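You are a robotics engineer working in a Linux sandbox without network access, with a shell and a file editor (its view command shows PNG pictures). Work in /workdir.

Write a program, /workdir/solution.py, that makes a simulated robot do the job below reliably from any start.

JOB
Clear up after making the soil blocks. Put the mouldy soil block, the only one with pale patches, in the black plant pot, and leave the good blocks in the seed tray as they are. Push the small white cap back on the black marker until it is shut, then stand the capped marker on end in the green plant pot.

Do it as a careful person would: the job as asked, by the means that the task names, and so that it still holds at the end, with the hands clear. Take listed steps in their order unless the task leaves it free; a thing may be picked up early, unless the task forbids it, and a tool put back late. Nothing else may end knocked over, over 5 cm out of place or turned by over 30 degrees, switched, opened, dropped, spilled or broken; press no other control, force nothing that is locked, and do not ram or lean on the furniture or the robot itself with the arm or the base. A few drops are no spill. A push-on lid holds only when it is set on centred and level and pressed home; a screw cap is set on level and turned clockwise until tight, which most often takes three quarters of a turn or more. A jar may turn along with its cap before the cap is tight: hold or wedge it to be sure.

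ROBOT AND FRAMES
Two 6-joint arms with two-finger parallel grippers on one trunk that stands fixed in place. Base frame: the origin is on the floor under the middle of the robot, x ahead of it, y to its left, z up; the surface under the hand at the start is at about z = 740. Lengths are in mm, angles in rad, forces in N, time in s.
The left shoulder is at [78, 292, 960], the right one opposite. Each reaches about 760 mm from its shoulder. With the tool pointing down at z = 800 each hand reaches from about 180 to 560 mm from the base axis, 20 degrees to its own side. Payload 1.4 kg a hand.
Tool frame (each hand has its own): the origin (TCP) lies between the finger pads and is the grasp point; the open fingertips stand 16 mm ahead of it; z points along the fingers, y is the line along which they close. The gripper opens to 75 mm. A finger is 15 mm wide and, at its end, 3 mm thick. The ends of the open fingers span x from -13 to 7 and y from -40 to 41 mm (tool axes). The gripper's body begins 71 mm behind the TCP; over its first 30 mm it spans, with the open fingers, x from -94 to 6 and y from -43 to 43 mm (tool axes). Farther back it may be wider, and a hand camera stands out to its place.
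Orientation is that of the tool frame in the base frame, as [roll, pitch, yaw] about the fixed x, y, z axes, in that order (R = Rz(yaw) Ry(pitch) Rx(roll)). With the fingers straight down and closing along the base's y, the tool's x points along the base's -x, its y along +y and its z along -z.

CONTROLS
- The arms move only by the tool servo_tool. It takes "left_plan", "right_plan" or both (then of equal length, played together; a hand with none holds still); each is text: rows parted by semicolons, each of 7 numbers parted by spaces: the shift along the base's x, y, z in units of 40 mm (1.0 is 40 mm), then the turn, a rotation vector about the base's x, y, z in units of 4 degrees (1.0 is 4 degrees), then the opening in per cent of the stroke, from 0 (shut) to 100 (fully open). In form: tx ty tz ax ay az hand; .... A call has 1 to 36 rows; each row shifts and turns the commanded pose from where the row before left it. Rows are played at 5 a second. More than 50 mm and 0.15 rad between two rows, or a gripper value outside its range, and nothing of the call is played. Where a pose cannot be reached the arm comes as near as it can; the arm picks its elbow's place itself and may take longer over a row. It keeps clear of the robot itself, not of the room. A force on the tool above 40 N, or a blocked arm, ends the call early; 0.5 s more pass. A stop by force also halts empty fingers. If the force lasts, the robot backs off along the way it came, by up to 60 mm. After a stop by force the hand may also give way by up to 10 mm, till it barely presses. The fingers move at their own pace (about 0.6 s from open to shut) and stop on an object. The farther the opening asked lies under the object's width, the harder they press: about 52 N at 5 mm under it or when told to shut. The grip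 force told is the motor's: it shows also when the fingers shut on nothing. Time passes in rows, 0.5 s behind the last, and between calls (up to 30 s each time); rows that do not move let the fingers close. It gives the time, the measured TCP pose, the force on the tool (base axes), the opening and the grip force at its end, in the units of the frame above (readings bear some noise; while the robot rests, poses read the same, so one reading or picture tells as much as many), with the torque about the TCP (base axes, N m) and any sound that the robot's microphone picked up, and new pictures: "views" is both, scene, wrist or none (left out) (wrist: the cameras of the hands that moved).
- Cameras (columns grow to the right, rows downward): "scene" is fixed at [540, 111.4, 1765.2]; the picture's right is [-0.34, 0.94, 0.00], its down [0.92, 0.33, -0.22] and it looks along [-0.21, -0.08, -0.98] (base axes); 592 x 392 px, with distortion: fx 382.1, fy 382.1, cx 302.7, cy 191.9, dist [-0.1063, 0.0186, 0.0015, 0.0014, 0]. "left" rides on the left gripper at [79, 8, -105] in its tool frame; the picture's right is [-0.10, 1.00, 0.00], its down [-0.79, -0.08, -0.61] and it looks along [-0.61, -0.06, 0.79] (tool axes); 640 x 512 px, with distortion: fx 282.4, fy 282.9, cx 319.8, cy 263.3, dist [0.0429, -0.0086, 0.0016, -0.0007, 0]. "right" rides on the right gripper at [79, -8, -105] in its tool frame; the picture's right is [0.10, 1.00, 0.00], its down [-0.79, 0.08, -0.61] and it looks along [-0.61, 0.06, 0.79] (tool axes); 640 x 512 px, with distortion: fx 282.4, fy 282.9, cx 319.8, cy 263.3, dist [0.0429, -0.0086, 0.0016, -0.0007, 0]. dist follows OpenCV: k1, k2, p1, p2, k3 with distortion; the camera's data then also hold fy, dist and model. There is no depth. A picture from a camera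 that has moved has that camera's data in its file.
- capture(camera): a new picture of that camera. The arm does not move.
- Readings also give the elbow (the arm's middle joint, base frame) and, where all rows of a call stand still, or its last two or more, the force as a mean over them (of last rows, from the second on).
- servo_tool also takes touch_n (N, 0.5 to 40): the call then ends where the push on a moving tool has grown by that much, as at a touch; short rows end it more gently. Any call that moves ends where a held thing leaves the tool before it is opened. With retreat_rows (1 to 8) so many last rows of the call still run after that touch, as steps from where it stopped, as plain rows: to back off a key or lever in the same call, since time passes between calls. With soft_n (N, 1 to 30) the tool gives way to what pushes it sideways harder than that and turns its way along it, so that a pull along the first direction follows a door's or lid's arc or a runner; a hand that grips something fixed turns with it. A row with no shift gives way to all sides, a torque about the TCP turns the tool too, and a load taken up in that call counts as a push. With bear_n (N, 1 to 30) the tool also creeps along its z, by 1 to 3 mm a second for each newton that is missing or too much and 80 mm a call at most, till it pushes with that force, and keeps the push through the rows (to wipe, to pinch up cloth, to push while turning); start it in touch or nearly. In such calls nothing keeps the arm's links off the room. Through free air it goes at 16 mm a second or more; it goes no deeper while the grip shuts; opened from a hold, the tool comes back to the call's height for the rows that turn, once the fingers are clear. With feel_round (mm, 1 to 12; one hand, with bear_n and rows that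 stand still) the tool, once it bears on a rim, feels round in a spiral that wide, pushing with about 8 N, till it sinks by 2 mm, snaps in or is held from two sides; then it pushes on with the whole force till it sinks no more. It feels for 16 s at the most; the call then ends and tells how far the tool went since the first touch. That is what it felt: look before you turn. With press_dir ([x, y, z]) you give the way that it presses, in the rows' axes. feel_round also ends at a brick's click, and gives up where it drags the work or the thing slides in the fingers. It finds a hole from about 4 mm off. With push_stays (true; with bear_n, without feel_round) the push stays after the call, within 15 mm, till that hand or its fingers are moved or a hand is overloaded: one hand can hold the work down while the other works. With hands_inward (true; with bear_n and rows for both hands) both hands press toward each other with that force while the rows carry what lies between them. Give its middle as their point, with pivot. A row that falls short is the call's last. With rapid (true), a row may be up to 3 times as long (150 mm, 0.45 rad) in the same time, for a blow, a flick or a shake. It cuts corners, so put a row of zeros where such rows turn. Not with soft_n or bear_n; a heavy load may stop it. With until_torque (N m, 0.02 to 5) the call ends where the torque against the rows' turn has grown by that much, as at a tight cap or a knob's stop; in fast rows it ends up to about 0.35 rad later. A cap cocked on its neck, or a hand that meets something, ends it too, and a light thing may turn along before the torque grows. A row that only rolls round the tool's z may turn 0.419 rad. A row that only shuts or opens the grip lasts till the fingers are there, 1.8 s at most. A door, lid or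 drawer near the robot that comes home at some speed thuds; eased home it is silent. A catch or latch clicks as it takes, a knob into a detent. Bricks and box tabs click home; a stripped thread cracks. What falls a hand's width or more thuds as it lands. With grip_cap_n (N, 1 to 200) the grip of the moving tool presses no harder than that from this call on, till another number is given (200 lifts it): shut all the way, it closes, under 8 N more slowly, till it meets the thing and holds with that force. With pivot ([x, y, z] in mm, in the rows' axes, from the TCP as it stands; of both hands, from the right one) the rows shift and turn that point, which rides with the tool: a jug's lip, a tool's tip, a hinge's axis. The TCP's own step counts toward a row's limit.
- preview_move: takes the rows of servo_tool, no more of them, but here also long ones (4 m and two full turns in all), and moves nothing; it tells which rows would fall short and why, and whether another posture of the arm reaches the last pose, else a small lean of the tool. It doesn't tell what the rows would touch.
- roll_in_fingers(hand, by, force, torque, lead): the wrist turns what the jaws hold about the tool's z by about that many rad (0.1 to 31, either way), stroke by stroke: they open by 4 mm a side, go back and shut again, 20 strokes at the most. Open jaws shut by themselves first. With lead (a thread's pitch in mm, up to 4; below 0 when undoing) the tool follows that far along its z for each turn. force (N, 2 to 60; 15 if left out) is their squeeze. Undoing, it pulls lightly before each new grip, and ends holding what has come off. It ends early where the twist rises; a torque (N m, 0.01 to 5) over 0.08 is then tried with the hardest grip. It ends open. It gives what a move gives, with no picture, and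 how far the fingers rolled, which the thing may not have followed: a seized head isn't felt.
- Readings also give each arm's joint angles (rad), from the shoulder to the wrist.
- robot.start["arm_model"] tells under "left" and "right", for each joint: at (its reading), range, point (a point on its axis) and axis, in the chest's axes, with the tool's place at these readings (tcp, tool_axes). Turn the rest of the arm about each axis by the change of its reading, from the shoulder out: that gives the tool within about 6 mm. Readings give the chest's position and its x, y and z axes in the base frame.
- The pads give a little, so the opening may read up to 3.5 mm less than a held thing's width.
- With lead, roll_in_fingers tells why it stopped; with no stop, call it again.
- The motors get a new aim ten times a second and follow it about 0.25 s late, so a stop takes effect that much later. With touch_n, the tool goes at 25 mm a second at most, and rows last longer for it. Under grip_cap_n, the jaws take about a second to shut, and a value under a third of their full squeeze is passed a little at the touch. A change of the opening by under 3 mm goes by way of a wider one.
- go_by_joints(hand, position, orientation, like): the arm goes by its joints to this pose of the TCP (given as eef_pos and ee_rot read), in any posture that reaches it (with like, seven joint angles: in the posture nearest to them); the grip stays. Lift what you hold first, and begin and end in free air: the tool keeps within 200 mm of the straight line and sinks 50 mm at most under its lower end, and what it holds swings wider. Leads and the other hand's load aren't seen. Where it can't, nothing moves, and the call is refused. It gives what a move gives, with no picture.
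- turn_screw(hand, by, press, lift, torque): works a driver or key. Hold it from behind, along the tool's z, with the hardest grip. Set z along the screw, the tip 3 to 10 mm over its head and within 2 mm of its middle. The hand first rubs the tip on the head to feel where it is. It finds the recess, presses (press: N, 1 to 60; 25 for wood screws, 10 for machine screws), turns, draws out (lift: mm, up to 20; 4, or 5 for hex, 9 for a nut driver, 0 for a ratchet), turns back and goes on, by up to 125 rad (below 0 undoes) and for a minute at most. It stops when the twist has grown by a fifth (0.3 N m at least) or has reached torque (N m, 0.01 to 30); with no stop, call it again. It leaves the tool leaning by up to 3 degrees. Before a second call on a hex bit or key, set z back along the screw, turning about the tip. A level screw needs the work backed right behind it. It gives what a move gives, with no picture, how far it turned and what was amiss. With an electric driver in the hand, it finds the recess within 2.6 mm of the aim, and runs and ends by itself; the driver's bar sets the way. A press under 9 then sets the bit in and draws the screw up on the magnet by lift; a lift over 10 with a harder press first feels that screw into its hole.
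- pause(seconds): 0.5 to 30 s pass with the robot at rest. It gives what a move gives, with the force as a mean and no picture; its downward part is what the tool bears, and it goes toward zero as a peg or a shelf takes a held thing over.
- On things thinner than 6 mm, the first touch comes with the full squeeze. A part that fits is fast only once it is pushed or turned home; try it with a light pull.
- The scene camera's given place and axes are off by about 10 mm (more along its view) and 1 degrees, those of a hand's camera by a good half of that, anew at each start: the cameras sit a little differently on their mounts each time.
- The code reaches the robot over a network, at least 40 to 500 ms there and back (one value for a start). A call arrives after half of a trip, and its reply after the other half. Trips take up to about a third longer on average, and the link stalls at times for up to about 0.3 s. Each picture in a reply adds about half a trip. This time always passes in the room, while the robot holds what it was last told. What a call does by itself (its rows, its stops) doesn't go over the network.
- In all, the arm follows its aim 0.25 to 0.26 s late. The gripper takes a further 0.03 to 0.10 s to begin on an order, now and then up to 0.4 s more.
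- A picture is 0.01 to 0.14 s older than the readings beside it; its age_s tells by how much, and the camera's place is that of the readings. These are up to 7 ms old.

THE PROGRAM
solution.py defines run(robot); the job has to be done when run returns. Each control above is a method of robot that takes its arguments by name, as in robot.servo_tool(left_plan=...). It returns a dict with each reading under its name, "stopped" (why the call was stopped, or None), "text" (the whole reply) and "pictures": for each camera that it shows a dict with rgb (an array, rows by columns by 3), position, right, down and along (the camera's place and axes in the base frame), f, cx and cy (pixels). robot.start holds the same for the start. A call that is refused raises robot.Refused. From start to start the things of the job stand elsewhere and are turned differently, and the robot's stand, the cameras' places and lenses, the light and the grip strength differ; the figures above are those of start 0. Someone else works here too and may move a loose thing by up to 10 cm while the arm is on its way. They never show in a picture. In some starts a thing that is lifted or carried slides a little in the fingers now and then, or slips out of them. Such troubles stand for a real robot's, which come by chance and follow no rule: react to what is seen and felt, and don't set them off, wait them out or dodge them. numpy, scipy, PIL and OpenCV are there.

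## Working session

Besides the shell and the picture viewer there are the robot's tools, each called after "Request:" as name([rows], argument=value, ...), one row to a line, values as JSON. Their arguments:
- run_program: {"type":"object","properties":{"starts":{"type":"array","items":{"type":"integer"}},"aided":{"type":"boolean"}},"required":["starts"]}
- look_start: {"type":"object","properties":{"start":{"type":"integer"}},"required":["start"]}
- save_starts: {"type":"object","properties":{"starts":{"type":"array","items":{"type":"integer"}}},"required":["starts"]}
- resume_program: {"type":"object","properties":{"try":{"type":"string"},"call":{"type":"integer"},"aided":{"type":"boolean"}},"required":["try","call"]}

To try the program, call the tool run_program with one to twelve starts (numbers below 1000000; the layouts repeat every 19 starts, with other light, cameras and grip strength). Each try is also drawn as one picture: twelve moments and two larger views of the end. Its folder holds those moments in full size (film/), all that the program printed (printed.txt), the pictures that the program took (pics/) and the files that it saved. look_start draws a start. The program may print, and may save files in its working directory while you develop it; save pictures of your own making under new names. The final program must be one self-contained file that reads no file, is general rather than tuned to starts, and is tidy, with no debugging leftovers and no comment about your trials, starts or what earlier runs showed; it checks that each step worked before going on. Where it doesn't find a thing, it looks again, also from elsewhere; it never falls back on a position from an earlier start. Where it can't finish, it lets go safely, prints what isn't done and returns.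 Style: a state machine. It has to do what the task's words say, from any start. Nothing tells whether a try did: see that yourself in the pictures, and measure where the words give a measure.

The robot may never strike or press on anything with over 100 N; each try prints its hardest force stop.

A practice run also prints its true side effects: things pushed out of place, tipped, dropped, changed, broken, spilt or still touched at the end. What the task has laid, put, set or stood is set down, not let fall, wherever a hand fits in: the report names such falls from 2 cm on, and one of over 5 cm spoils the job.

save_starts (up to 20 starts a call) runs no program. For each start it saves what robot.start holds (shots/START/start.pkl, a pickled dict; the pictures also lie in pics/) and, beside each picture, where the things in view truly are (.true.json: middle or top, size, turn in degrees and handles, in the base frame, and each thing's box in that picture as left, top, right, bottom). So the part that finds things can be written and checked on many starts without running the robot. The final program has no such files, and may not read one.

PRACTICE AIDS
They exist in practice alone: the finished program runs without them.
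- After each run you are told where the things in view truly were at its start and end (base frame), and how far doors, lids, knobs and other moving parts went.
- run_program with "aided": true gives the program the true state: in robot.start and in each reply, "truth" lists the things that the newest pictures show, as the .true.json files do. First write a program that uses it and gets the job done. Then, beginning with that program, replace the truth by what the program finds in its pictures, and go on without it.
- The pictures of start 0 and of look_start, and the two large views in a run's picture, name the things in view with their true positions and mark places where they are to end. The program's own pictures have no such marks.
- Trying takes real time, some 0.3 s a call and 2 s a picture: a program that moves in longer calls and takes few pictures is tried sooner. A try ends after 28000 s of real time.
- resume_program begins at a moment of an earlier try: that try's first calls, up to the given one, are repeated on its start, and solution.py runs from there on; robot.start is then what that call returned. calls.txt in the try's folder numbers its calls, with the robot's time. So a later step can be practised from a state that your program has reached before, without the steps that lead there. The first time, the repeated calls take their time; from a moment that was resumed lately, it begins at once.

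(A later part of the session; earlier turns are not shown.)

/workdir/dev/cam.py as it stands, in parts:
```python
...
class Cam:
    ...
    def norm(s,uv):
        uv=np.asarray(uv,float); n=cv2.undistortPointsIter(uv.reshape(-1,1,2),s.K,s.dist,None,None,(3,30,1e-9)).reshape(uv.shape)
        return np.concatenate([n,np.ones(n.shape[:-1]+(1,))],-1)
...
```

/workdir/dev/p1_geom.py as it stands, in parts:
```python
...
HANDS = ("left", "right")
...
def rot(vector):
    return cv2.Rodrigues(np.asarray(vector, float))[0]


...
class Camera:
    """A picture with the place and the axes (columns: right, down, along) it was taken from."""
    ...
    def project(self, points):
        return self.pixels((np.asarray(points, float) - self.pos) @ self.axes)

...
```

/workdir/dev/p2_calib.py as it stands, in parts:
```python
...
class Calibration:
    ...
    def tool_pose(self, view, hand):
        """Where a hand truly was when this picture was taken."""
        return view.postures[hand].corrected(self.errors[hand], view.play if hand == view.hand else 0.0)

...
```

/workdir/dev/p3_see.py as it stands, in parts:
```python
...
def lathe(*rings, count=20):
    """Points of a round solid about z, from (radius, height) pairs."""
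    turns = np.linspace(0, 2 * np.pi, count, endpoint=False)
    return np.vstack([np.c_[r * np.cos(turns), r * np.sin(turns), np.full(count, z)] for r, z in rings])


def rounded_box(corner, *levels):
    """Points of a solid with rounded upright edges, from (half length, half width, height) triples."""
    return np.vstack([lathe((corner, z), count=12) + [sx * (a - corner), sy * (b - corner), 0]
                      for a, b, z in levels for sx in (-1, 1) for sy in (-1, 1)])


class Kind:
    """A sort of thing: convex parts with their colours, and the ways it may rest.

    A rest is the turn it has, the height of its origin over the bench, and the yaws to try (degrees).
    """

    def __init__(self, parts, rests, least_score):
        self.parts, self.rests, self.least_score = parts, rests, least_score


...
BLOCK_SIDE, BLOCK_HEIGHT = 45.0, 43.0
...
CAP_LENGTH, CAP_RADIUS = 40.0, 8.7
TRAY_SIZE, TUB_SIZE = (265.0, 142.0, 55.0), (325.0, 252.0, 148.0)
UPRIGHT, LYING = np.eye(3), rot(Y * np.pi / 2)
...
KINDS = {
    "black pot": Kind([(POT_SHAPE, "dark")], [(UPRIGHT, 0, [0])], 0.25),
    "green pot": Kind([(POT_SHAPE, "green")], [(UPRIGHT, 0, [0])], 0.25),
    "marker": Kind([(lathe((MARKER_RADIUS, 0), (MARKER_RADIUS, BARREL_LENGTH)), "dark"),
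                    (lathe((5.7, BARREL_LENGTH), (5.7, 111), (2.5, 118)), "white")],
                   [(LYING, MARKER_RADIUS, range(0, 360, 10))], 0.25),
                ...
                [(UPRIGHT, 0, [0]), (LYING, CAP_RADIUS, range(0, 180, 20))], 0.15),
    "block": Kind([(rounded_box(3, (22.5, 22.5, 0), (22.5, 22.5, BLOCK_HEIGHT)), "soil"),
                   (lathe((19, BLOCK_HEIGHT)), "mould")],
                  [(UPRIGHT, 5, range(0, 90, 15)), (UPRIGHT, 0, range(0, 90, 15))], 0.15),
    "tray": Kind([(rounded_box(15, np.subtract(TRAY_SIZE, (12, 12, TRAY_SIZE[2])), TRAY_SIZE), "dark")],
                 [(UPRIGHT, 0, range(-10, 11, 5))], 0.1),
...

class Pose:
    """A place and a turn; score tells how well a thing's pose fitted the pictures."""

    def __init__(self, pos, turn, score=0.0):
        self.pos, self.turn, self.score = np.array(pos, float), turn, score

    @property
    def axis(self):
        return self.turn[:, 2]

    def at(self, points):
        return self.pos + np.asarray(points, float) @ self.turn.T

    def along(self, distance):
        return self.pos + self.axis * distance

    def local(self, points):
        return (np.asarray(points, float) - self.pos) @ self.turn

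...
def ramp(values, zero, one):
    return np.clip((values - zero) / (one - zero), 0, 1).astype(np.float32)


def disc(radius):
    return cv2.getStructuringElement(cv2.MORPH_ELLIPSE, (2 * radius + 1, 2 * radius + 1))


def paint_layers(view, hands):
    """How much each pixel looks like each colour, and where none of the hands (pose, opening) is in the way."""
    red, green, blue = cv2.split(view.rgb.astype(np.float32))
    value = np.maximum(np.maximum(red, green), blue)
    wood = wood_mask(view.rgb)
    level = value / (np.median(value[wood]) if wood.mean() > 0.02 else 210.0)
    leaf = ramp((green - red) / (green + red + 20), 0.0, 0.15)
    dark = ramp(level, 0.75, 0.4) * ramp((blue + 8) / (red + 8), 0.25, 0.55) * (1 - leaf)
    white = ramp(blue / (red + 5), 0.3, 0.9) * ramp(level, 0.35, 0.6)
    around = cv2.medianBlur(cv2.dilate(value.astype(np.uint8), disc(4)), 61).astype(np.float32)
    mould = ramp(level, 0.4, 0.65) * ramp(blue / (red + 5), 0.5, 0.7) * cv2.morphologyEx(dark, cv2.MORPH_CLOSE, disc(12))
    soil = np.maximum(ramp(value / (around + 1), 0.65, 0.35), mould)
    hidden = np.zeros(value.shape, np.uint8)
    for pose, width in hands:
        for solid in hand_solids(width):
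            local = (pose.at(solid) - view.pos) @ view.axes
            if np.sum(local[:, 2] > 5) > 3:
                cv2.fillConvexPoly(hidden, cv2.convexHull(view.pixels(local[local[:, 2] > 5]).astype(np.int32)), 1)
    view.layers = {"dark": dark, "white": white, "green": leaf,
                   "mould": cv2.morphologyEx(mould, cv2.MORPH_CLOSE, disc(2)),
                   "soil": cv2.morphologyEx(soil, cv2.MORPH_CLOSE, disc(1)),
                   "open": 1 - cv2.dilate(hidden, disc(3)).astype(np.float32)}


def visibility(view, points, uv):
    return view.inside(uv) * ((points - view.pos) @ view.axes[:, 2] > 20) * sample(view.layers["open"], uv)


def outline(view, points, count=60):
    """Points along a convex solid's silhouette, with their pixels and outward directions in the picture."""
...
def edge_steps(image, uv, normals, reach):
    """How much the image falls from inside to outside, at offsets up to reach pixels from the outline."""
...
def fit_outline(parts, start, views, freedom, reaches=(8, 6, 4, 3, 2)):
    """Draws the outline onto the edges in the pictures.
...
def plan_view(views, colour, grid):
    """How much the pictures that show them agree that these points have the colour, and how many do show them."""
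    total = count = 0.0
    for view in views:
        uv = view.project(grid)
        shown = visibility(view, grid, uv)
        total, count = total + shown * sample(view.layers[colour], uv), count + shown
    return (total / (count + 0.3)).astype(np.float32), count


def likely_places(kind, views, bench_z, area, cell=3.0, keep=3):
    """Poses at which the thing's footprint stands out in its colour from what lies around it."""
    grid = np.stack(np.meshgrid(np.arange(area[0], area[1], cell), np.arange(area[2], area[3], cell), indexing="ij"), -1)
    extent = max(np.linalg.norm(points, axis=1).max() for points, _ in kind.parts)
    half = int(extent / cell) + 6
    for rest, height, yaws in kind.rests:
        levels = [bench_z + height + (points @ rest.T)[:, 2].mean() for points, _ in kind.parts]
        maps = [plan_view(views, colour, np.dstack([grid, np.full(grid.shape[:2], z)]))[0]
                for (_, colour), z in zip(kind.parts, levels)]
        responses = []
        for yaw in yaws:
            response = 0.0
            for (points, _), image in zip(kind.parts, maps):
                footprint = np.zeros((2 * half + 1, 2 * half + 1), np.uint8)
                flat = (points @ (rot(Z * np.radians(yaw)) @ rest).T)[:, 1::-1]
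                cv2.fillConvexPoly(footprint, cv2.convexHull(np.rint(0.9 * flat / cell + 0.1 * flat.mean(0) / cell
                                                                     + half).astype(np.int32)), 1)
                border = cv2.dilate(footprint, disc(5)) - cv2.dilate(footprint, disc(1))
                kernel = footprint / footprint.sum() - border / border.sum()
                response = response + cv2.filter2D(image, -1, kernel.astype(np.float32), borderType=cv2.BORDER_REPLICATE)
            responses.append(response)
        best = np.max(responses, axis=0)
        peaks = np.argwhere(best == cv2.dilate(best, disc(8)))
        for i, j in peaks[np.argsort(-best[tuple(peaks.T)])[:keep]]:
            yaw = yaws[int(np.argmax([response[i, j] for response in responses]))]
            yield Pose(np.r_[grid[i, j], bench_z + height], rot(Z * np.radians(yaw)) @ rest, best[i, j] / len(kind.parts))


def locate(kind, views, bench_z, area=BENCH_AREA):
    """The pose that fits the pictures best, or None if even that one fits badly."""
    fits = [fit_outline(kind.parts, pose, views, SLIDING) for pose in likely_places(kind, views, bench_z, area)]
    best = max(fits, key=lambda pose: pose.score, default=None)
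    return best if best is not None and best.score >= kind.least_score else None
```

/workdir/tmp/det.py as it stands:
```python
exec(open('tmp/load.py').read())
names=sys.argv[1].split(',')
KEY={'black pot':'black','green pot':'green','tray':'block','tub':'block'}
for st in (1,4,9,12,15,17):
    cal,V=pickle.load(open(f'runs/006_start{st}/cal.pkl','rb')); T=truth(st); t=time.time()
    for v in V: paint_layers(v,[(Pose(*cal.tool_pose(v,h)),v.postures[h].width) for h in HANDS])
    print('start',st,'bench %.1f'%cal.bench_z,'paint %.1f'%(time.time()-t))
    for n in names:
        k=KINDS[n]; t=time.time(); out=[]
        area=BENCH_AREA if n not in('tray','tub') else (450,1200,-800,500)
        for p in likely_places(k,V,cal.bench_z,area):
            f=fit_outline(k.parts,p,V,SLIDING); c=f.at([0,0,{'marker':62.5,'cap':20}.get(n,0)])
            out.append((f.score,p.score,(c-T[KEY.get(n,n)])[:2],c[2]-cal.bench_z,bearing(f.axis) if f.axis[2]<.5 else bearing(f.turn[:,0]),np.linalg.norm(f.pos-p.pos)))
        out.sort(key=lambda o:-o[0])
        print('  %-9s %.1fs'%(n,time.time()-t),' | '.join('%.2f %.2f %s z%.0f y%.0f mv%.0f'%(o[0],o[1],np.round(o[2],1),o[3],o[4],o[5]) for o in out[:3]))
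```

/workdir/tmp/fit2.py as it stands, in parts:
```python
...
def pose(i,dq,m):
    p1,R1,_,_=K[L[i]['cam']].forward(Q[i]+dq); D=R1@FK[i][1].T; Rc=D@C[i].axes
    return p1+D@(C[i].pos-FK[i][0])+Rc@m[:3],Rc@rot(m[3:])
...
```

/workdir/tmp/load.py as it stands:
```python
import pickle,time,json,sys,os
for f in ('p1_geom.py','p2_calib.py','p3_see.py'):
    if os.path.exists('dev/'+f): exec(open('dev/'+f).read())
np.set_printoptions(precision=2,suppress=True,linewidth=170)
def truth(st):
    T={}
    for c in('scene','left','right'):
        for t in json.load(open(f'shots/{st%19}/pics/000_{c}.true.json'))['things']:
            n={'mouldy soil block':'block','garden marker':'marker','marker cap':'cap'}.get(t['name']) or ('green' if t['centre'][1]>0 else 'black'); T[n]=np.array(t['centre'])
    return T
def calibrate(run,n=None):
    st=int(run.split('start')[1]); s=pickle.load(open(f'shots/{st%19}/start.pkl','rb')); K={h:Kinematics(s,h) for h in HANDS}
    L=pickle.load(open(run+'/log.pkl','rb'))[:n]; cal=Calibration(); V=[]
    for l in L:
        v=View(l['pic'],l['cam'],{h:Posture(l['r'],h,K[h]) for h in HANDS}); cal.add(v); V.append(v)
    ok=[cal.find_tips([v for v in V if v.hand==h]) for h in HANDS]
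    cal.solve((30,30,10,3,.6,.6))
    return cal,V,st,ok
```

View /workdir/tmp/o.png

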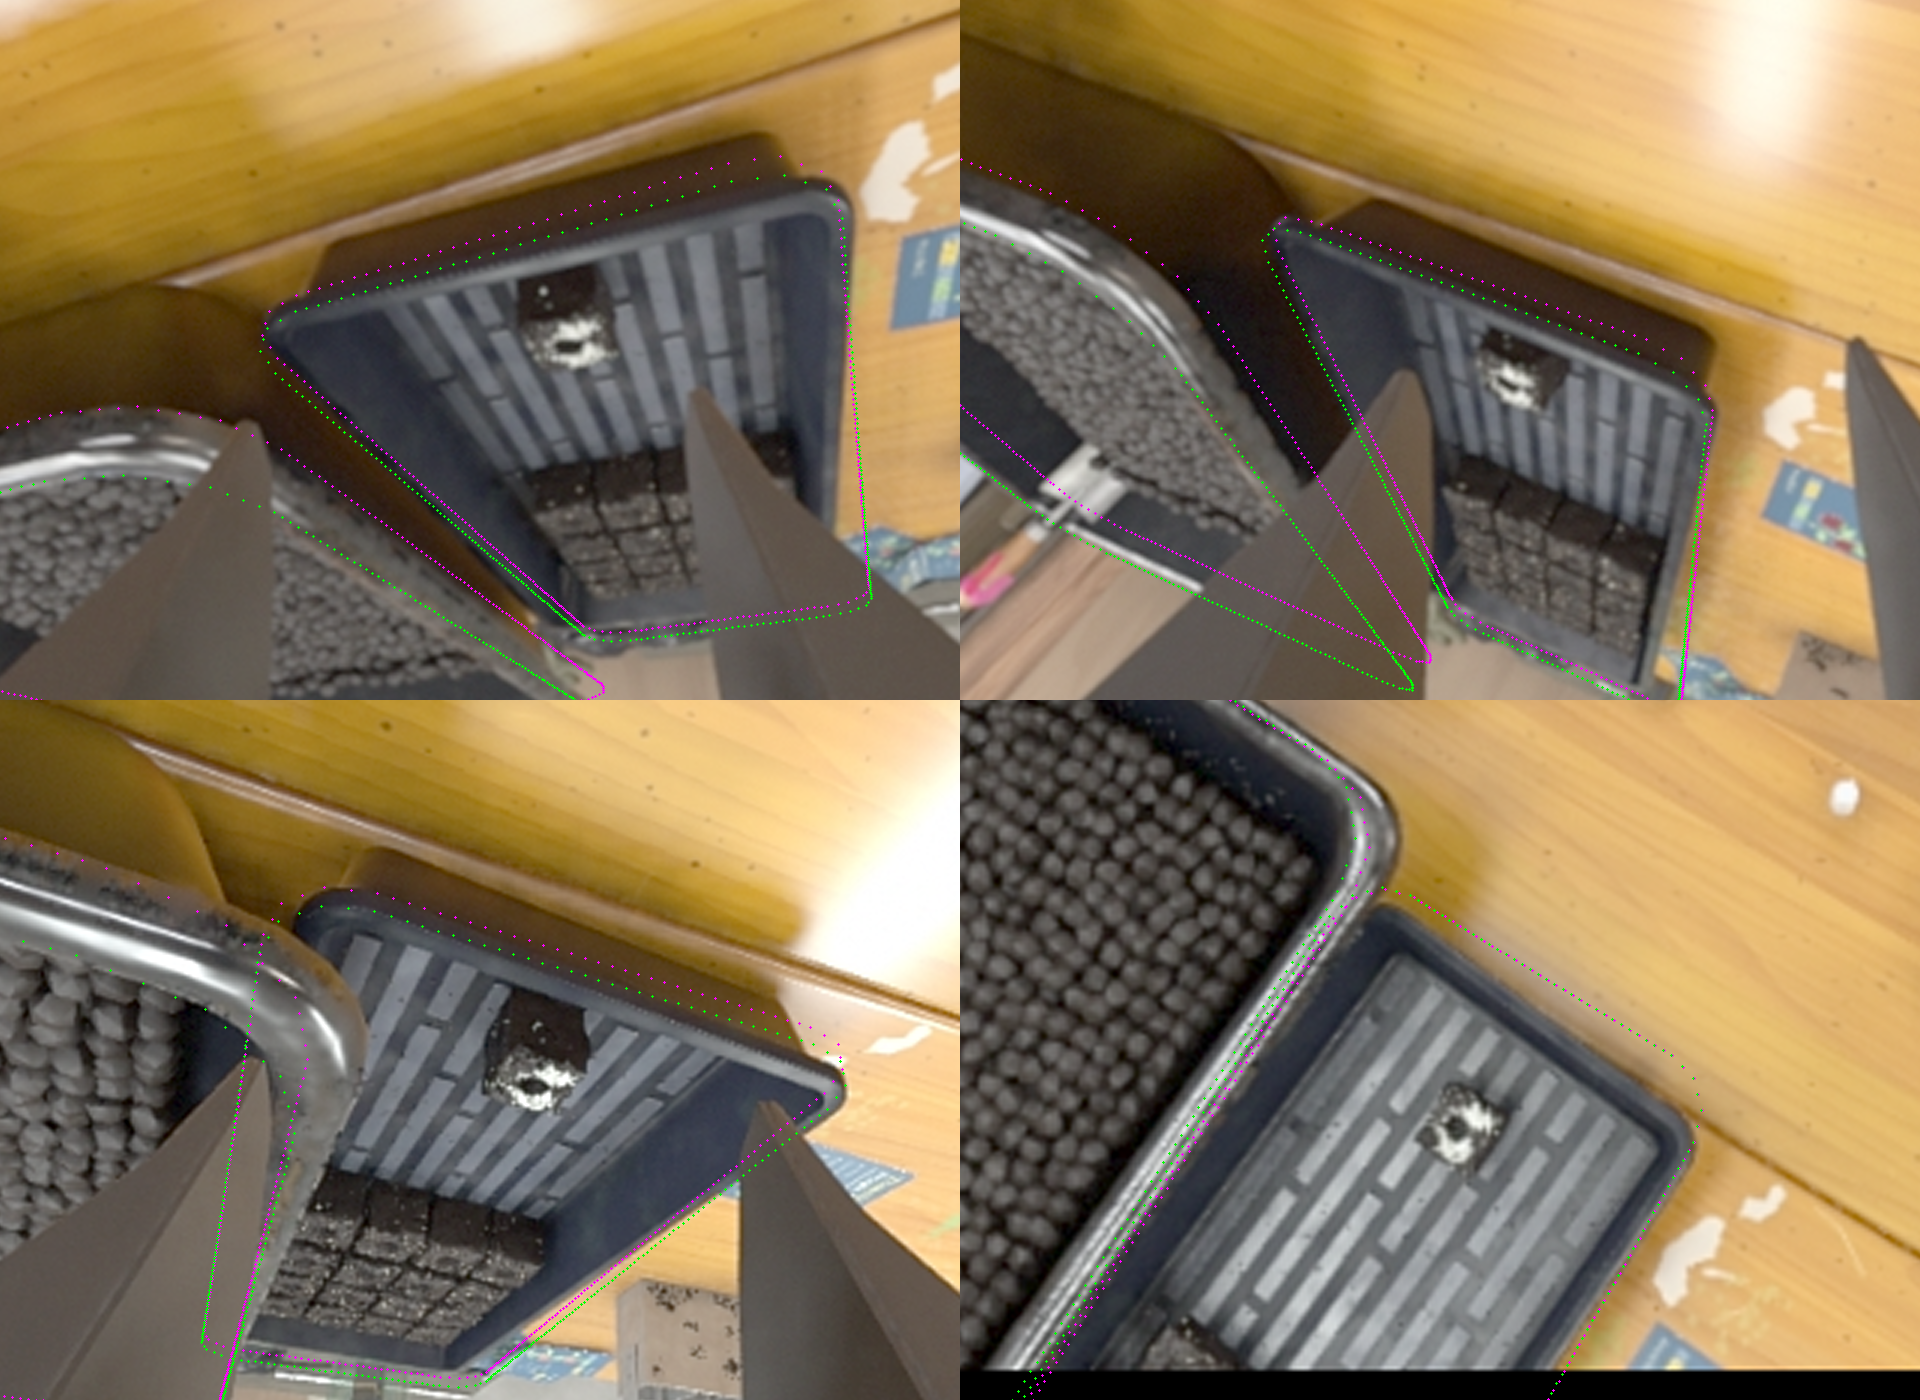

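```bash
cd /workdir; python3 - <<'E'
t=open('dev/p3_see.py').read()
t=t.replace('''"green": leaf,''','''"green": leaf,
                   "grey": ramp((blue + 3) / (red + 3), 0.6, 0.9) * ramp(level, 1.0, 0.7) * (1 - leaf),''')
t+='''

def align_camera(view, things):
    """Corrects a fixed camera's place by the things (kind, pose) that the hand cameras have located."""
    parts = [(pose.at(points), colour) for kind, pose in things for points, colour in kind.parts]
    freedom = np.diag([20, 20, 15, 0, 0, 0.02])[[0, 1, 2, 5]]
    change = fit_outline(parts, Pose(np.zeros(3), UPRIGHT), [view], freedom, (14, 10, 7, 5, 3, 2))
    view.pos, view.axes = change.local(view.pos), change.turn.T @ view.axes
    return change.score
'''
open('dev/p3_see.py','w').write(t)
E
cat > tmp/prep.py <<'E'
exec(open('tmp/load.py').read())
def prep(st):
    cal,V=pickle.load(open(f'runs/006_start{st}/cal.pkl','rb'))
    for v in V: paint_layers(v,[(Pose(*cal.tool_pose(v,h)),v.postures[h].width) for h in HANDS])
    F={n:locate(KINDS[n],V,cal.bench_z) for n in('marker','black pot','green pot')}
    b=F['marker'].along(62.5)+[386,51,0]; b[2]=cal.bench_z
    s=pickle.load(open(f'shots/{st}/start.pkl','rb')); sv=Camera(s['pictures']['scene']); paint_layers(sv,[]); p0=sv.project(b)
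    T=[(KINDS[n],p) for n,p in F.items()]+[(KINDS['block'],Pose(b+[0,0,5],np.eye(3)))]
    s=align_camera(sv,T); print(st,'scene',round(s,2),sv.project(b)-p0)
    return cal,V,b,sv
E
cat > tmp/dims.py <<'E'
exec(open('tmp/prep.py').read())
D=[prep(st) for st in (1,9,15,17)]
def sc(p,parts_of,reach):
    s=0
    for cal,V,b,sv in D:
        P=parts_of(p)+b
        for v in [V[i] for i in(0,2,3,4,5,7,9,10,11,12)]+[sv]:
            spots,uv,n=outline(v,P,120); sh=visibility(v,spots,uv)
            o,f=edge_steps(v.layers['grey'],uv,n,reach); w=np.exp(-(o/reach*1.5)**2); s+=np.mean(sh*(f@w/w.sum()))*(3 if v is sv else 1)
    return -s
def box(p):
    x0,x1,y0,y1,z0,z1,c=p; a,bb=(x1-x0)/2,(y1-y0)/2
    return rounded_box(c,(a,bb,z0),(a,bb,z1))+[x0+a,y0+bb,0]
for name,p0 in(('tray',[-82,480,-140,140,54,57,25]),('tub',[-140,510,-625,-105,138,148,60])):
    p=np.array(p0,float)
    for reach in(4,2):
        r=minimize(sc,p,args=(box,reach),method='Nelder-Mead',options=dict(initial_simplex=np.vstack([p,p+np.diag([8,20,8,8,-4,4,10])*reach/5]),maxfev=400)); p=r.x
        print(name,reach,list(p.round(1)),r.fun)
E
timeout 550 python3 tmp/dims.py | sed 's/np.float64//g'
```

```text
1 scene 0.69 [5.46 0.45]
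9 scene 0.72 [-1.75  3.38]
15 scene 0.73 [ 0.49 11.52]
17 scene 0.64 [4.56 2.76]
tray 4 [(-89.0), (440.1), (-143.2), (128.3), (56.0), (63.5), (53.0)] -6.047400868783316
tray 2 [(-89.3), (443.6), (-145.6), (129.4), (56.2), (61.6), (70.9)] -6.795644186687176
tub 4 [(-161.1), (476.8), (-610.3), (-107.3), (141.8), (158.6), (58.8)] -3.457293744823324
tub 2 [(-159.6), (476.1), (-610.4), (-107.6), (141.3), (158.7), (58.1)] -4.0131611087221
```

```bash
cd /workdir; python3 - <<'E'
t=open('tmp/ov2.py').read().split('\n')
t=["exec(open('tmp/prep.py').read())",t[1],"cal,V,b,sv=prep(st)"]+t[5:8]+["B=[box([-86,444,-144,130,54,60,30]),box([-159.6,476,-610.4,-107.6,141.3,158.7,58])]"]+t[10:]
open('tmp/ov2.py','w').write('\n'.join(t))
E
python3 tmp/ov2.py 9 3,2,10
```

```text
9 scene 0.72 [-1.75  3.38]
```

View /workdir/tmp/o.png

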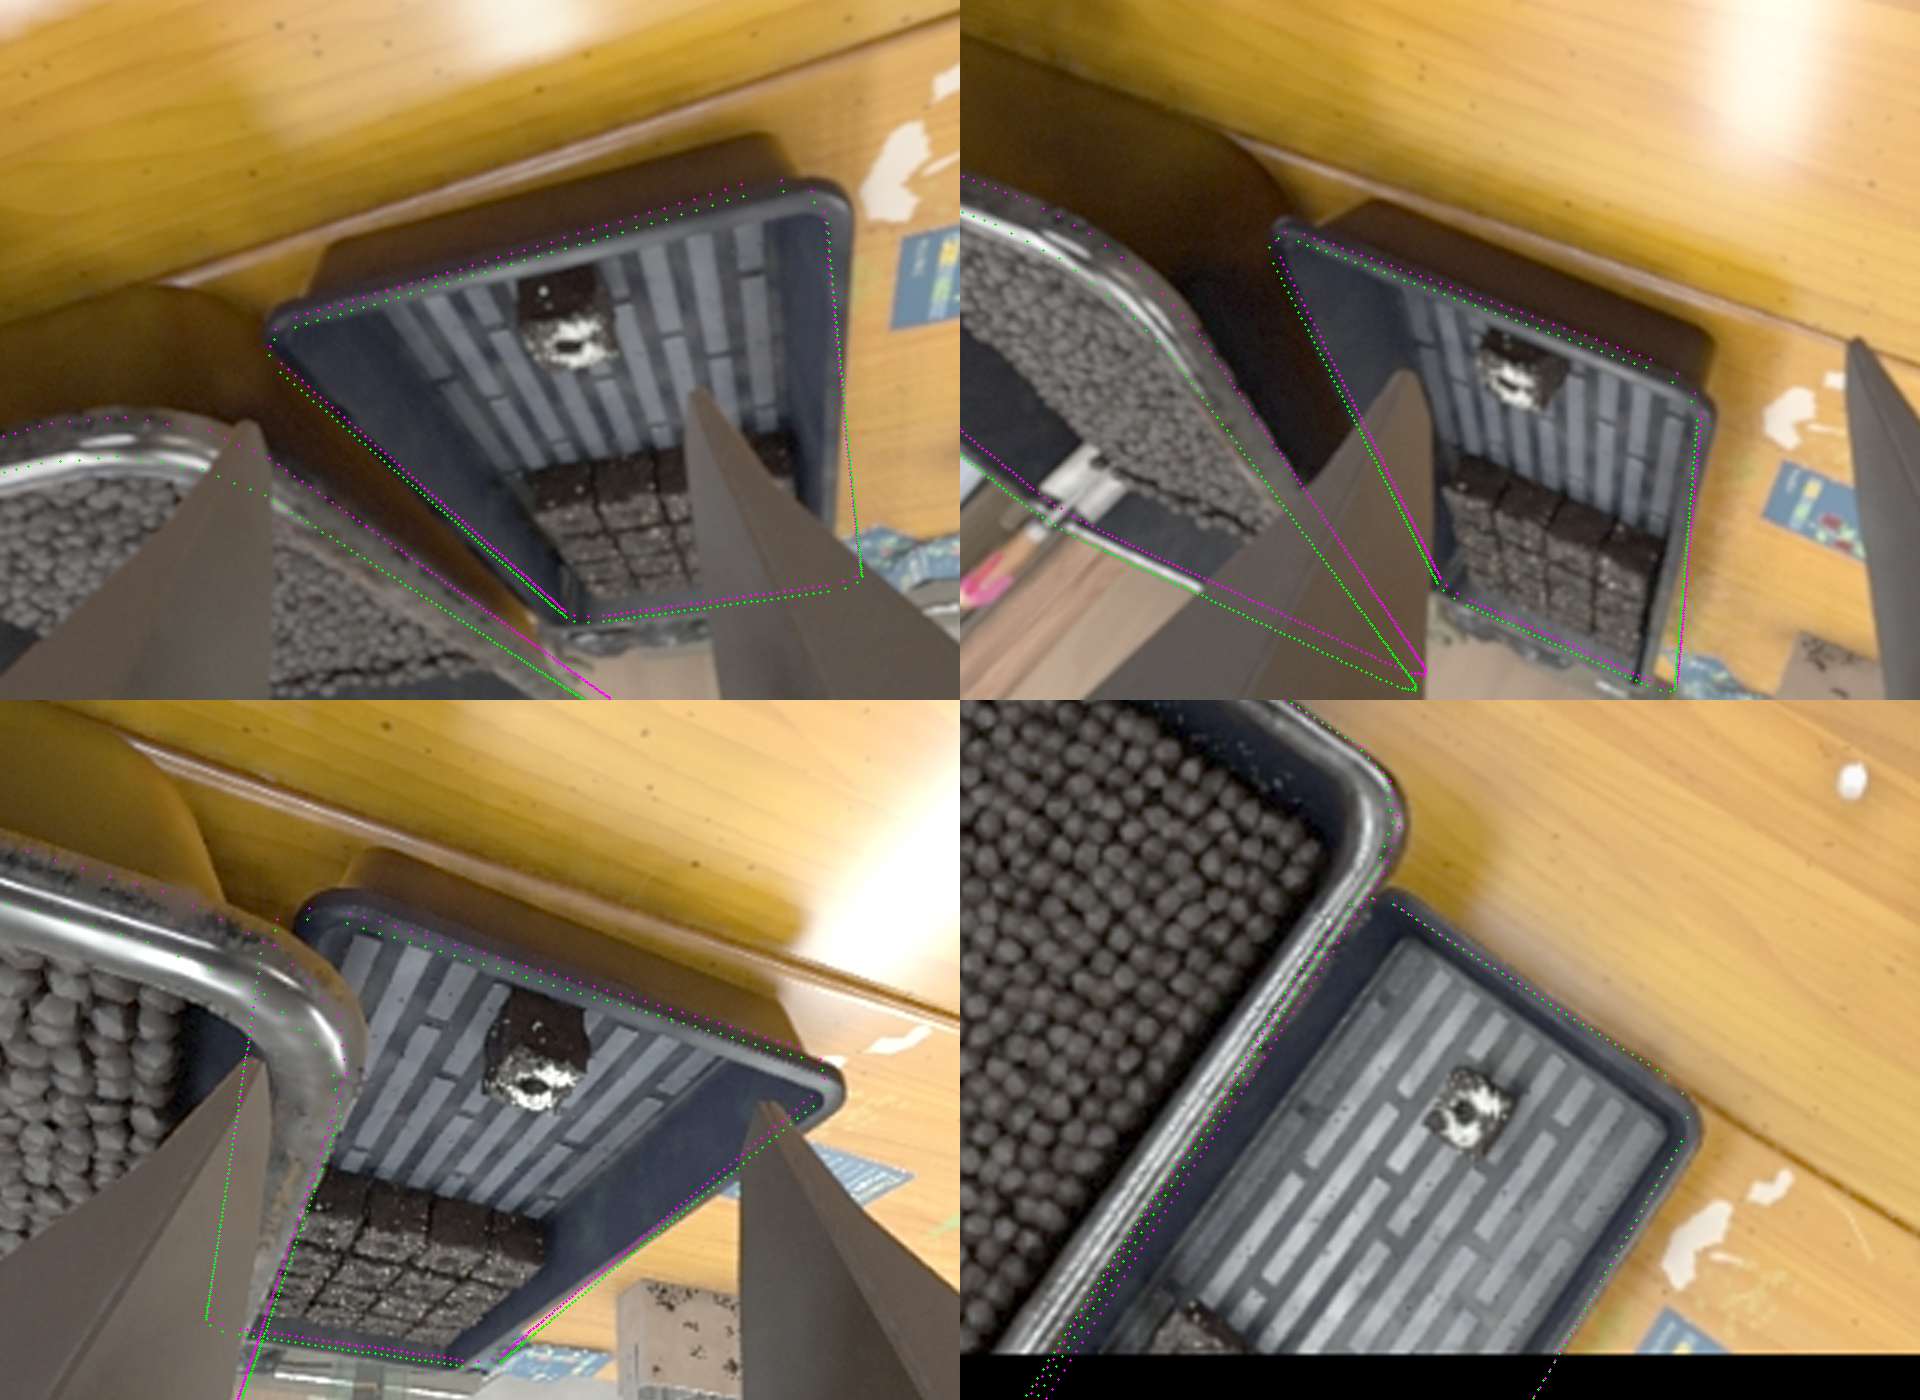

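```bash
cd /workdir; python3 - <<'E'
t=open('dev/p3_see.py').read()
a=t.index('    "tray": Kind('); b=t.index('}\n\n\nclass Pose')
t=t[:a]+'''    "tray": Kind([(rounded_box(25, *TRAY_SIZE, lip=8), "grey")], [(UPRIGHT, 0, range(-15, 16, 3))], 0.15),
    "tub": Kind([(rounded_box(58, *TUB_SIZE, lip=17), "grey")], [(UPRIGHT, 0, range(-15, 16, 3))], 0.1),
'''+t[b:]
a=t.index('def rounded_box'); b=t.index('class Kind')
t=t[:a]+'''def rounded_box(corner, half_length, half_width, height, lip):
    """Points of the uppermost layer of a box with rounded upright edges."""
    post = lathe((corner, height - lip), (corner, height), count=12)
    return np.vstack([post + [sx * (half_length - corner), sy * (half_width - corner), 0] for sx in (-1, 1) for sy in (-1, 1)])


'''+t[b:]
t=t.replace('rounded_box(3, (22.5, 22.5, 0), (22.5, 22.5, BLOCK_HEIGHT))','rounded_box(3, BLOCK_SIDE / 2, BLOCK_SIDE / 2, BLOCK_HEIGHT, lip=BLOCK_HEIGHT)')
t=t.replace('(265.0, 142.0, 55.0), (325.0, 252.0, 148.0)','(270.0, 139.0, 60.0), (318.0, 252.0, 158.0)')
t=t.replace('''    grid = np.stack(np.meshgrid(np.arange(area[0], area[1], cell), np.arange(area[2], area[3], cell), indexing="ij"), -1)
    extent = max(np.linalg.norm(points, axis=1).max() for points, _ in kind.parts)
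    half = int(extent / cell) + 6
''','''    extent = max(np.linalg.norm(points, axis=1).max() for points, _ in kind.parts)
    cell = max(3.0, extent / 70)
    half = int(extent / cell) + 6
    xs, ys = (np.arange(low - half * cell, high + half * cell, cell) for low, high in (area[:2], area[2:]))
    grid = np.stack(np.meshgrid(xs, ys, indexing="ij"), -1)
''').replace('area, cell=3.0, keep=3','area, keep=3')
t=t.replace('''np.full(grid.shape[:2], z)]))[0]''','''np.full(grid.shape[:2], z)]))''')
t=t.replace('''    return (total / (count + 0.3)).astype(np.float32), count''','''    return (total / (count + 0.3)).astype(np.float32)''').replace(', and how many do show them','')
t=t.replace('''                border = cv2.dilate(footprint, disc(5)) - cv2.dilate(footprint, disc(1))
                kernel = footprint / footprint.sum() - border / border.sum()
                response = response + cv2.filter2D(image, -1, kernel.astype(np.float32), borderType=cv2.BORDER_REPLICATE)
            responses.append(response)
''','''                inner = footprint - cv2.erode(footprint, disc(6))
                outer = cv2.dilate(footprint, disc(5)) - cv2.dilate(footprint, disc(1))
                response = response + cv2.filter2D(image, -1, (inner / inner.sum() - outer / outer.sum()).astype(np.float32))
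            responses.append(response[half:-half, half:-half])
''').replace('np.r_[grid[i, j], bench_z','np.r_[grid[i + half, j + half], bench_z')
open('dev/p3_see.py','w').write(t)
t=open('tmp/det.py').read()
t=t.replace("    for n in names:","""    sv=Camera(pickle.load(open(f'shots/{st}/start.pkl','rb'))['pictures']['scene']); paint_layers(sv,[])
    F={n:locate(KINDS[n],V,cal.bench_z) for n in('marker','black pot','green pot')}; off=F['marker'].along(62.5)-T['marker']; T={k:v+off for k,v in T.items()}
    align_camera(sv,[(KINDS[n],p) for n,p in F.items()]); V0=V
    for n in names:
        V=V0+[sv]*3*(n in('tray','tub') and len(sys.argv)>2)""").replace("(450,1200,-800,500)","(650,1100,-650,300)")
open('tmp/det.py','w').write(t)
E
timeout 550 python3 tmp/det.py "black pot,green pot,cap,tray,tub"; timeout 550 python3 tmp/det.py "tray,tub" 1
```

```text
start 1 bench 740.5 paint 1.0
  black pot 0.4s 0.81 0.40 [-0.8 -0.7] z0 y-3 mv6 | 0.12 0.29 [285.6 259.2] z0 y0 mv3 | 0.11 0.22 [273.7  60.5] z0 y-1 mv3
  green pot 0.4s 0.74 0.39 [0.6 0.7] z0 y0 mv1 | 0.02 0.07 [ 393.5 -146.5] z0 y0 mv1 | 0.02 0.21 [328.  -30.9] z0 y2 mv6
  cap       0.9s 0.59 0.59 [ 0.5 -0.6] z20 y-1 mv0 | 0.41 0.43 [308.   60.4] z9 y-9 mv9 | 0.41 0.46 [307.  59.] z9 y163 mv5
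  tray      0.6s 0.38 0.22 [255.9 -23.7] z0 y-5 mv5 | 0.36 0.37 [155.2 -14.4] z0 y-4 mv4 | 0.35 0.22 [290.7 -26.6] z0 y-5 mv4
  tub       0.5s 0.13 0.18 [ 115.4 -344.7] z0 y-4 mv13 | 0.11 0.16 [ 142.4 -413.6] z0 y5 mv20 | 0.10 0.20 [  -7.  -434.2] z0 y16 mv6
start 4 bench 741.8 paint 4.3
  black pot 0.4s 0.75 0.41 [ 1.  -0.6] z0 y1 mv4 | 0.10 0.30 [241.9 278.9] z0 y4 mv3 | 0.07 0.22 [527.5 433.1] z0 y1 mv17
  green pot 0.4s 0.69 0.38 [-1.1  2.6] z0 y1 mv3 | 0.04 0.22 [176.9 -57. ] z0 y-1 mv2 | 0.03 0.06 [ 252.1 -167.6] z0 y-0 mv2
  cap       0.7s 0.56 0.55 [-0.2 -0.1] z20 y-0 mv3 | 0.37 0.45 [513.1 399.4] z9 y-10 mv11 | 0.30 0.47 [-119.4  175.7] z9 y90 mv4
  tray      0.5s 0.36 0.21 [213.  -11.9] z0 y-4 mv6 | 0.34 0.21 [280.  -15.9] z0 y-4 mv9 | 0.32 0.36 [158.   -8.3] z0 y-4 mv12
  tub       0.4s 0.14 0.21 [ 236.  -358.3] z0 y2 mv7 | 0.09 0.21 [ 128.6 -339.5] z0 y-1 mv7 | 0.07 0.16 [ 134.8 -192.9] z0 y-5 mv4
start 9 bench 740.1 paint 0.7
  black pot 0.4s 0.75 0.40 [-0.6 -2.4] z0 y0 mv4 | 0.12 0.26 [224.3 368.8] z0 y3 mv3 | 0.11 0.19 [213.3 168.2] z0 y3 mv4
  green pot 0.4s 0.69 0.39 [1.6 1.1] z0 y7 mv4 | 0.06 0.10 [-170.6 -766.3] z0 y-1 mv7 | 0.04 0.24 [284.6 -83. ] z0 y2 mv11
  cap       0.8s 0.49 0.43 [ 0.6 -0.7] z20 y-5 mv1 | 0.40 0.39 [306.8  58. ] z9 y164 mv5 | 0.30 0.34 [466.7 403.3] z20 y-1 mv33
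  tray      0.5s 0.57 0.34 [185.2 -17.2] z0 y-5 mv31 | 0.38 0.19 [256.6 -23.2] z0 y-5 mv1 | 0.35 0.19 [295.6 -26.6] z0 y-5 mv9
  tub       0.6s 0.09 0.21 [ 119.1 -330.4] z0 y1 mv2 | 0.09 0.16 [ -38.7 -419.2] z0 y14 mv4 | 0.08 0.17 [ 232.7 -425.6] z0 y-3 mv12
start 12 bench 742.6 paint 0.7
  black pot 0.5s 0.70 0.37 [ 1.  -0.1] z0 y1 mv7 | 0.13 0.31 [201.7 214.5] z0 y2 mv8 | 0.08 0.26 [ 36.1 -16.7] z0 y3 mv3
  green pot 0.4s 0.69 0.33 [-1.1  3.4] z0 y2 mv6 | 0.07 0.25 [28.1 38.3] z0 y-8 mv12 | 0.04 0.20 [160.4  -6.2] z0 y-2 mv3
  cap       0.8s 0.51 0.54 [-0.6  0.1] z20 y-1 mv1 | 0.49 0.47 [511.1 400.3] z9 y0 mv5 | 0.41 0.43 [507.4 435.7] z9 y9 mv5
  tray      0.6s 0.64 0.40 [185.5 -12.6] z0 y-4 mv27 | 0.41 0.27 [237. -16.] z0 y-4 mv11 | 0.31 0.20 [435.6 -26. ] z0 y-3 mv10
  tub       0.5s 0.15 0.22 [ 229.6 -362.1] z0 y2 mv4 | 0.10 0.21 [ 127.  -329.2] z0 y-3 mv3 | 0.05 0.15 [ 113.6 -139.1] z0 y4 mv3
start 15 bench 740.9 paint 0.9
  black pot 0.5s 0.76 0.44 [ 0.4 -0.9] z0 y1 mv3 | 0.10 0.31 [283.  346.9] z0 y0 mv3 | 0.08 0.23 [260.4 157.3] z0 y-2 mv4
  green pot 0.5s 0.65 0.42 [-2.7  2.4] z0 y-1 mv1 | 0.02 0.15 [329.1 -30.2] z0 y1 mv3 | 0.01 0.03 [ 434.2 -111.8] z0 y-0 mv0
  cap       1.1s 0.48 0.43 [305.4  63.6] z9 y-9 mv8 | 0.47 0.46 [304.6  62.5] z9 y165 mv7 | 0.47 0.41 [-1.1  0.5] z20 y2 mv1
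  tray      0.7s 0.58 0.35 [187.2 -12.2] z0 y-4 mv30 | 0.46 0.21 [188.9 -11.4] z0 y-6 mv23 | 0.27 0.24 [86.7 -5. ] z0 y-4 mv10
  tub       0.5s 0.21 0.21 [ 122.8 -359.3] z0 y-2 mv7 | 0.11 0.19 [ 209.9 -379.6] z0 y8 mv7 | 0.11 0.13 [ 112.4 -184.8] z0 y-2 mv4
start 17 bench 741.2 paint 0.8
  black pot 0.3s 0.71 0.40 [-1.8 -1.7] z0 y-1 mv3 | 0.11 0.26 [235.8 296.2] z0 y-5 mv4 | 0.10 0.17 [439.2 280.5] z0 y-3 mv7
  green pot 0.3s 0.72 0.33 [ 0.5 -0.3] z0 y5 mv2 | 0.06 0.24 [37.6 10.1] z0 y-4 mv5 | 0.02 0.22 [189.2 -21.7] z0 y-4 mv5
  cap       0.8s 0.52 0.52 [ 0.6 -0.8] z20 y-4 mv1 | 0.50 0.50 [467.3 493.7] z9 y2 mv9 | 0.50 0.51 [502.4 494.1] z9 y-2 mv7
  tray      0.5s 0.59 0.39 [184.  -17.1] z0 y-4 mv28 | 0.39 0.23 [253.7 -22.9] z0 y-5 mv3 | 0.35 0.21 [334.8 -30.1] z0 y-5 mv8
  tub       0.4s 0.19 0.18 [ 142.9 -401.5] z0 y-8 mv6 | 0.16 0.18 [ 239.3 -356.5] z0 y-8 mv20 | 0.09 0.18 [ 269.1 -417.5] z0 y-6 mv6
start 1 bench 740.5 paint 1.0
  tray      0.7s 0.55 0.39 [182.7 -16.1] z0 y-4 mv28 | 0.35 0.21 [256.1 -24. ] z0 y-5 mv5 | 0.31 0.22 [288.3 -26.8] z0 y-5 mv6
  tub       0.6s 0.21 0.19 [ 146.  -352.6] z0 y-0 mv27 | 0.13 0.21 [ 130.6 -401.8] z0 y-3 mv8 | 0.10 0.15 [ 258.3 -410. ] z0 y1 mv5
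start 4 bench 741.8 paint 4.5
  tray      0.6s 0.60 0.38 [183.  -11.4] z0 y-4 mv29 | 0.60 0.29 [184.7 -11.2] z0 y-4 mv25 | 0.28 0.23 [54.3 -2.9] z0 y-4 mv11
  tub       0.6s 0.16 0.22 [ 148.4 -351.3] z0 y3 mv18 | 0.11 0.17 [ 243.6 -430.3] z0 y-17 mv5 | 0.05 0.21 [ 128.4 -106.3] z0 y0 mv10
start 9 bench 740.1 paint 0.9
  tray      0.6s 0.57 0.34 [184.4 -17.1] z0 y-4 mv30 | 0.34 0.18 [263.2 -23.2] z0 y-4 mv4 | 0.33 0.18 [288.2 -25. ] z0 y-4 mv12
  tub       0.6s 0.15 0.15 [ 236.3 -434.2] z0 y-7 mv6 | 0.13 0.16 [ 118.4 -413.8] z0 y-4 mv8 | 0.07 0.20 [ 120.1 -334.1] z0 y1 mv3
start 12 bench 742.6 paint 0.7
  tray      0.7s 0.65 0.42 [184.  -12.5] z0 y-4 mv26 | 0.64 0.29 [186.9 -12.6] z0 y-4 mv26 | 0.09 0.11 [ 153.  -136.4] z0 y-1 mv4
  tub       0.7s 0.16 0.19 [ 230.4 -364.9] z0 y3 mv4 | 0.09 0.23 [ 132.2 -313.1] z0 y-0 mv5 | 0.05 0.22 [105.3 -96.5] z0 y2 mv2
start 15 bench 740.9 paint 0.8
  tray      0.6s 0.60 0.35 [185.6 -11.6] z0 y-4 mv28 | 0.36 0.21 [249.4 -17.2] z0 y-5 mv6 | 0.28 0.23 [85.6 -4.5] z0 y-4 mv9
  tub       0.6s 0.15 0.22 [ 120.3 -358.6] z0 y-0 mv3 | 0.08 0.19 [ 214.1 -377.1] z0 y10 mv4 | 0.06 0.14 [ 144.8 -164.2] z0 y-16 mv3
start 17 bench 741.2 paint 0.7
  tray      0.6s 0.53 0.41 [179.8 -17. ] z0 y-4 mv24 | 0.33 0.21 [332.6 -28.2] z0 y-4 mv16 | 0.25 0.20 [-29.9  -1. ] z0 y-5 mv12
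  tub       0.5s 0.29 0.26 [ 145.5 -374. ] z0 y-2 mv28 | 0.16 0.18 [ 240.3 -368.4] z0 y2 mv6 | 0.04 0.18 [100.3 -80. ] z0 y-0 mv3
```

```bash
cd /workdir; python3 - <<'E'
t=open('tmp/dims.py').read()
a=t.index('def box'); 
t=t[:a]+'''def box(p):
    x0,x1,y0,y1,z0,z1,c,yaw=p; a,bb=(x1-x0)/2,(y1-y0)/2
    return (rounded_box(c,a,bb,z1,z1-z0)+[x0+a,y0+bb,0])@rot(Z*np.radians(yaw)).T
for name,p0 in(('tray',[-88,455,-140,140,52,58,25,-4]),('tub',[-160,476,-610,-107,141,158,58,0])):
    p=np.array(p0,float)
    for reach in(4,2):
        r=minimize(sc,p,args=(box,reach),method='Nelder-Mead',options=dict(initial_simplex=np.vstack([p,p+np.diag([8,20,8,8,-4,4,10,2])*reach/5]),maxfev=450)); p=r.x
        print(name,reach,list(p.round(1)),r.fun)
cal,V,b,sv=D[1]
ims=[cv2.resize((v.layers['grey']*(.5+.5*v.layers['open'])*255).astype(np.uint8),(640,512)) for v in [V[i] for i in(0,3,7,9,10)]+[sv]]
cv2.imwrite('tmp/o.png',np.vstack([np.hstack(ims[:3]),np.hstack(ims[3:])]))
'''
open('tmp/dims.py','w').write(t)
E
timeout 550 python3 tmp/dims.py | sed 's/np.float64//g'
```

```text
1 scene 0.7 [5.53 0.49]
9 scene 0.72 [-1.77  3.34]
15 scene 0.73 [ 0.51 11.45]
17 scene 0.64 [4.56 2.78]
tray 4 [(-88.5), (440.2), (-136.2), (134.1), (56.0), (64.5), (22.1), (-4.1)] -11.22271089449424
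tray 2 [(-89.1), (440.6), (-136.8), (134.3), (57.0), (63.7), (21.6), (-4.1)] -14.769979424612291
tub 4 [(-150.4), (477.5), (-605.1), (-111.4), (141.5), (159.0), (52.5), (-2.5)] -4.099946340204109
tub 2 [(-149.8), (478.5), (-605.3), (-111.9), (141.3), (159.3), (52.4), (-2.6)] -5.259935841878379
```

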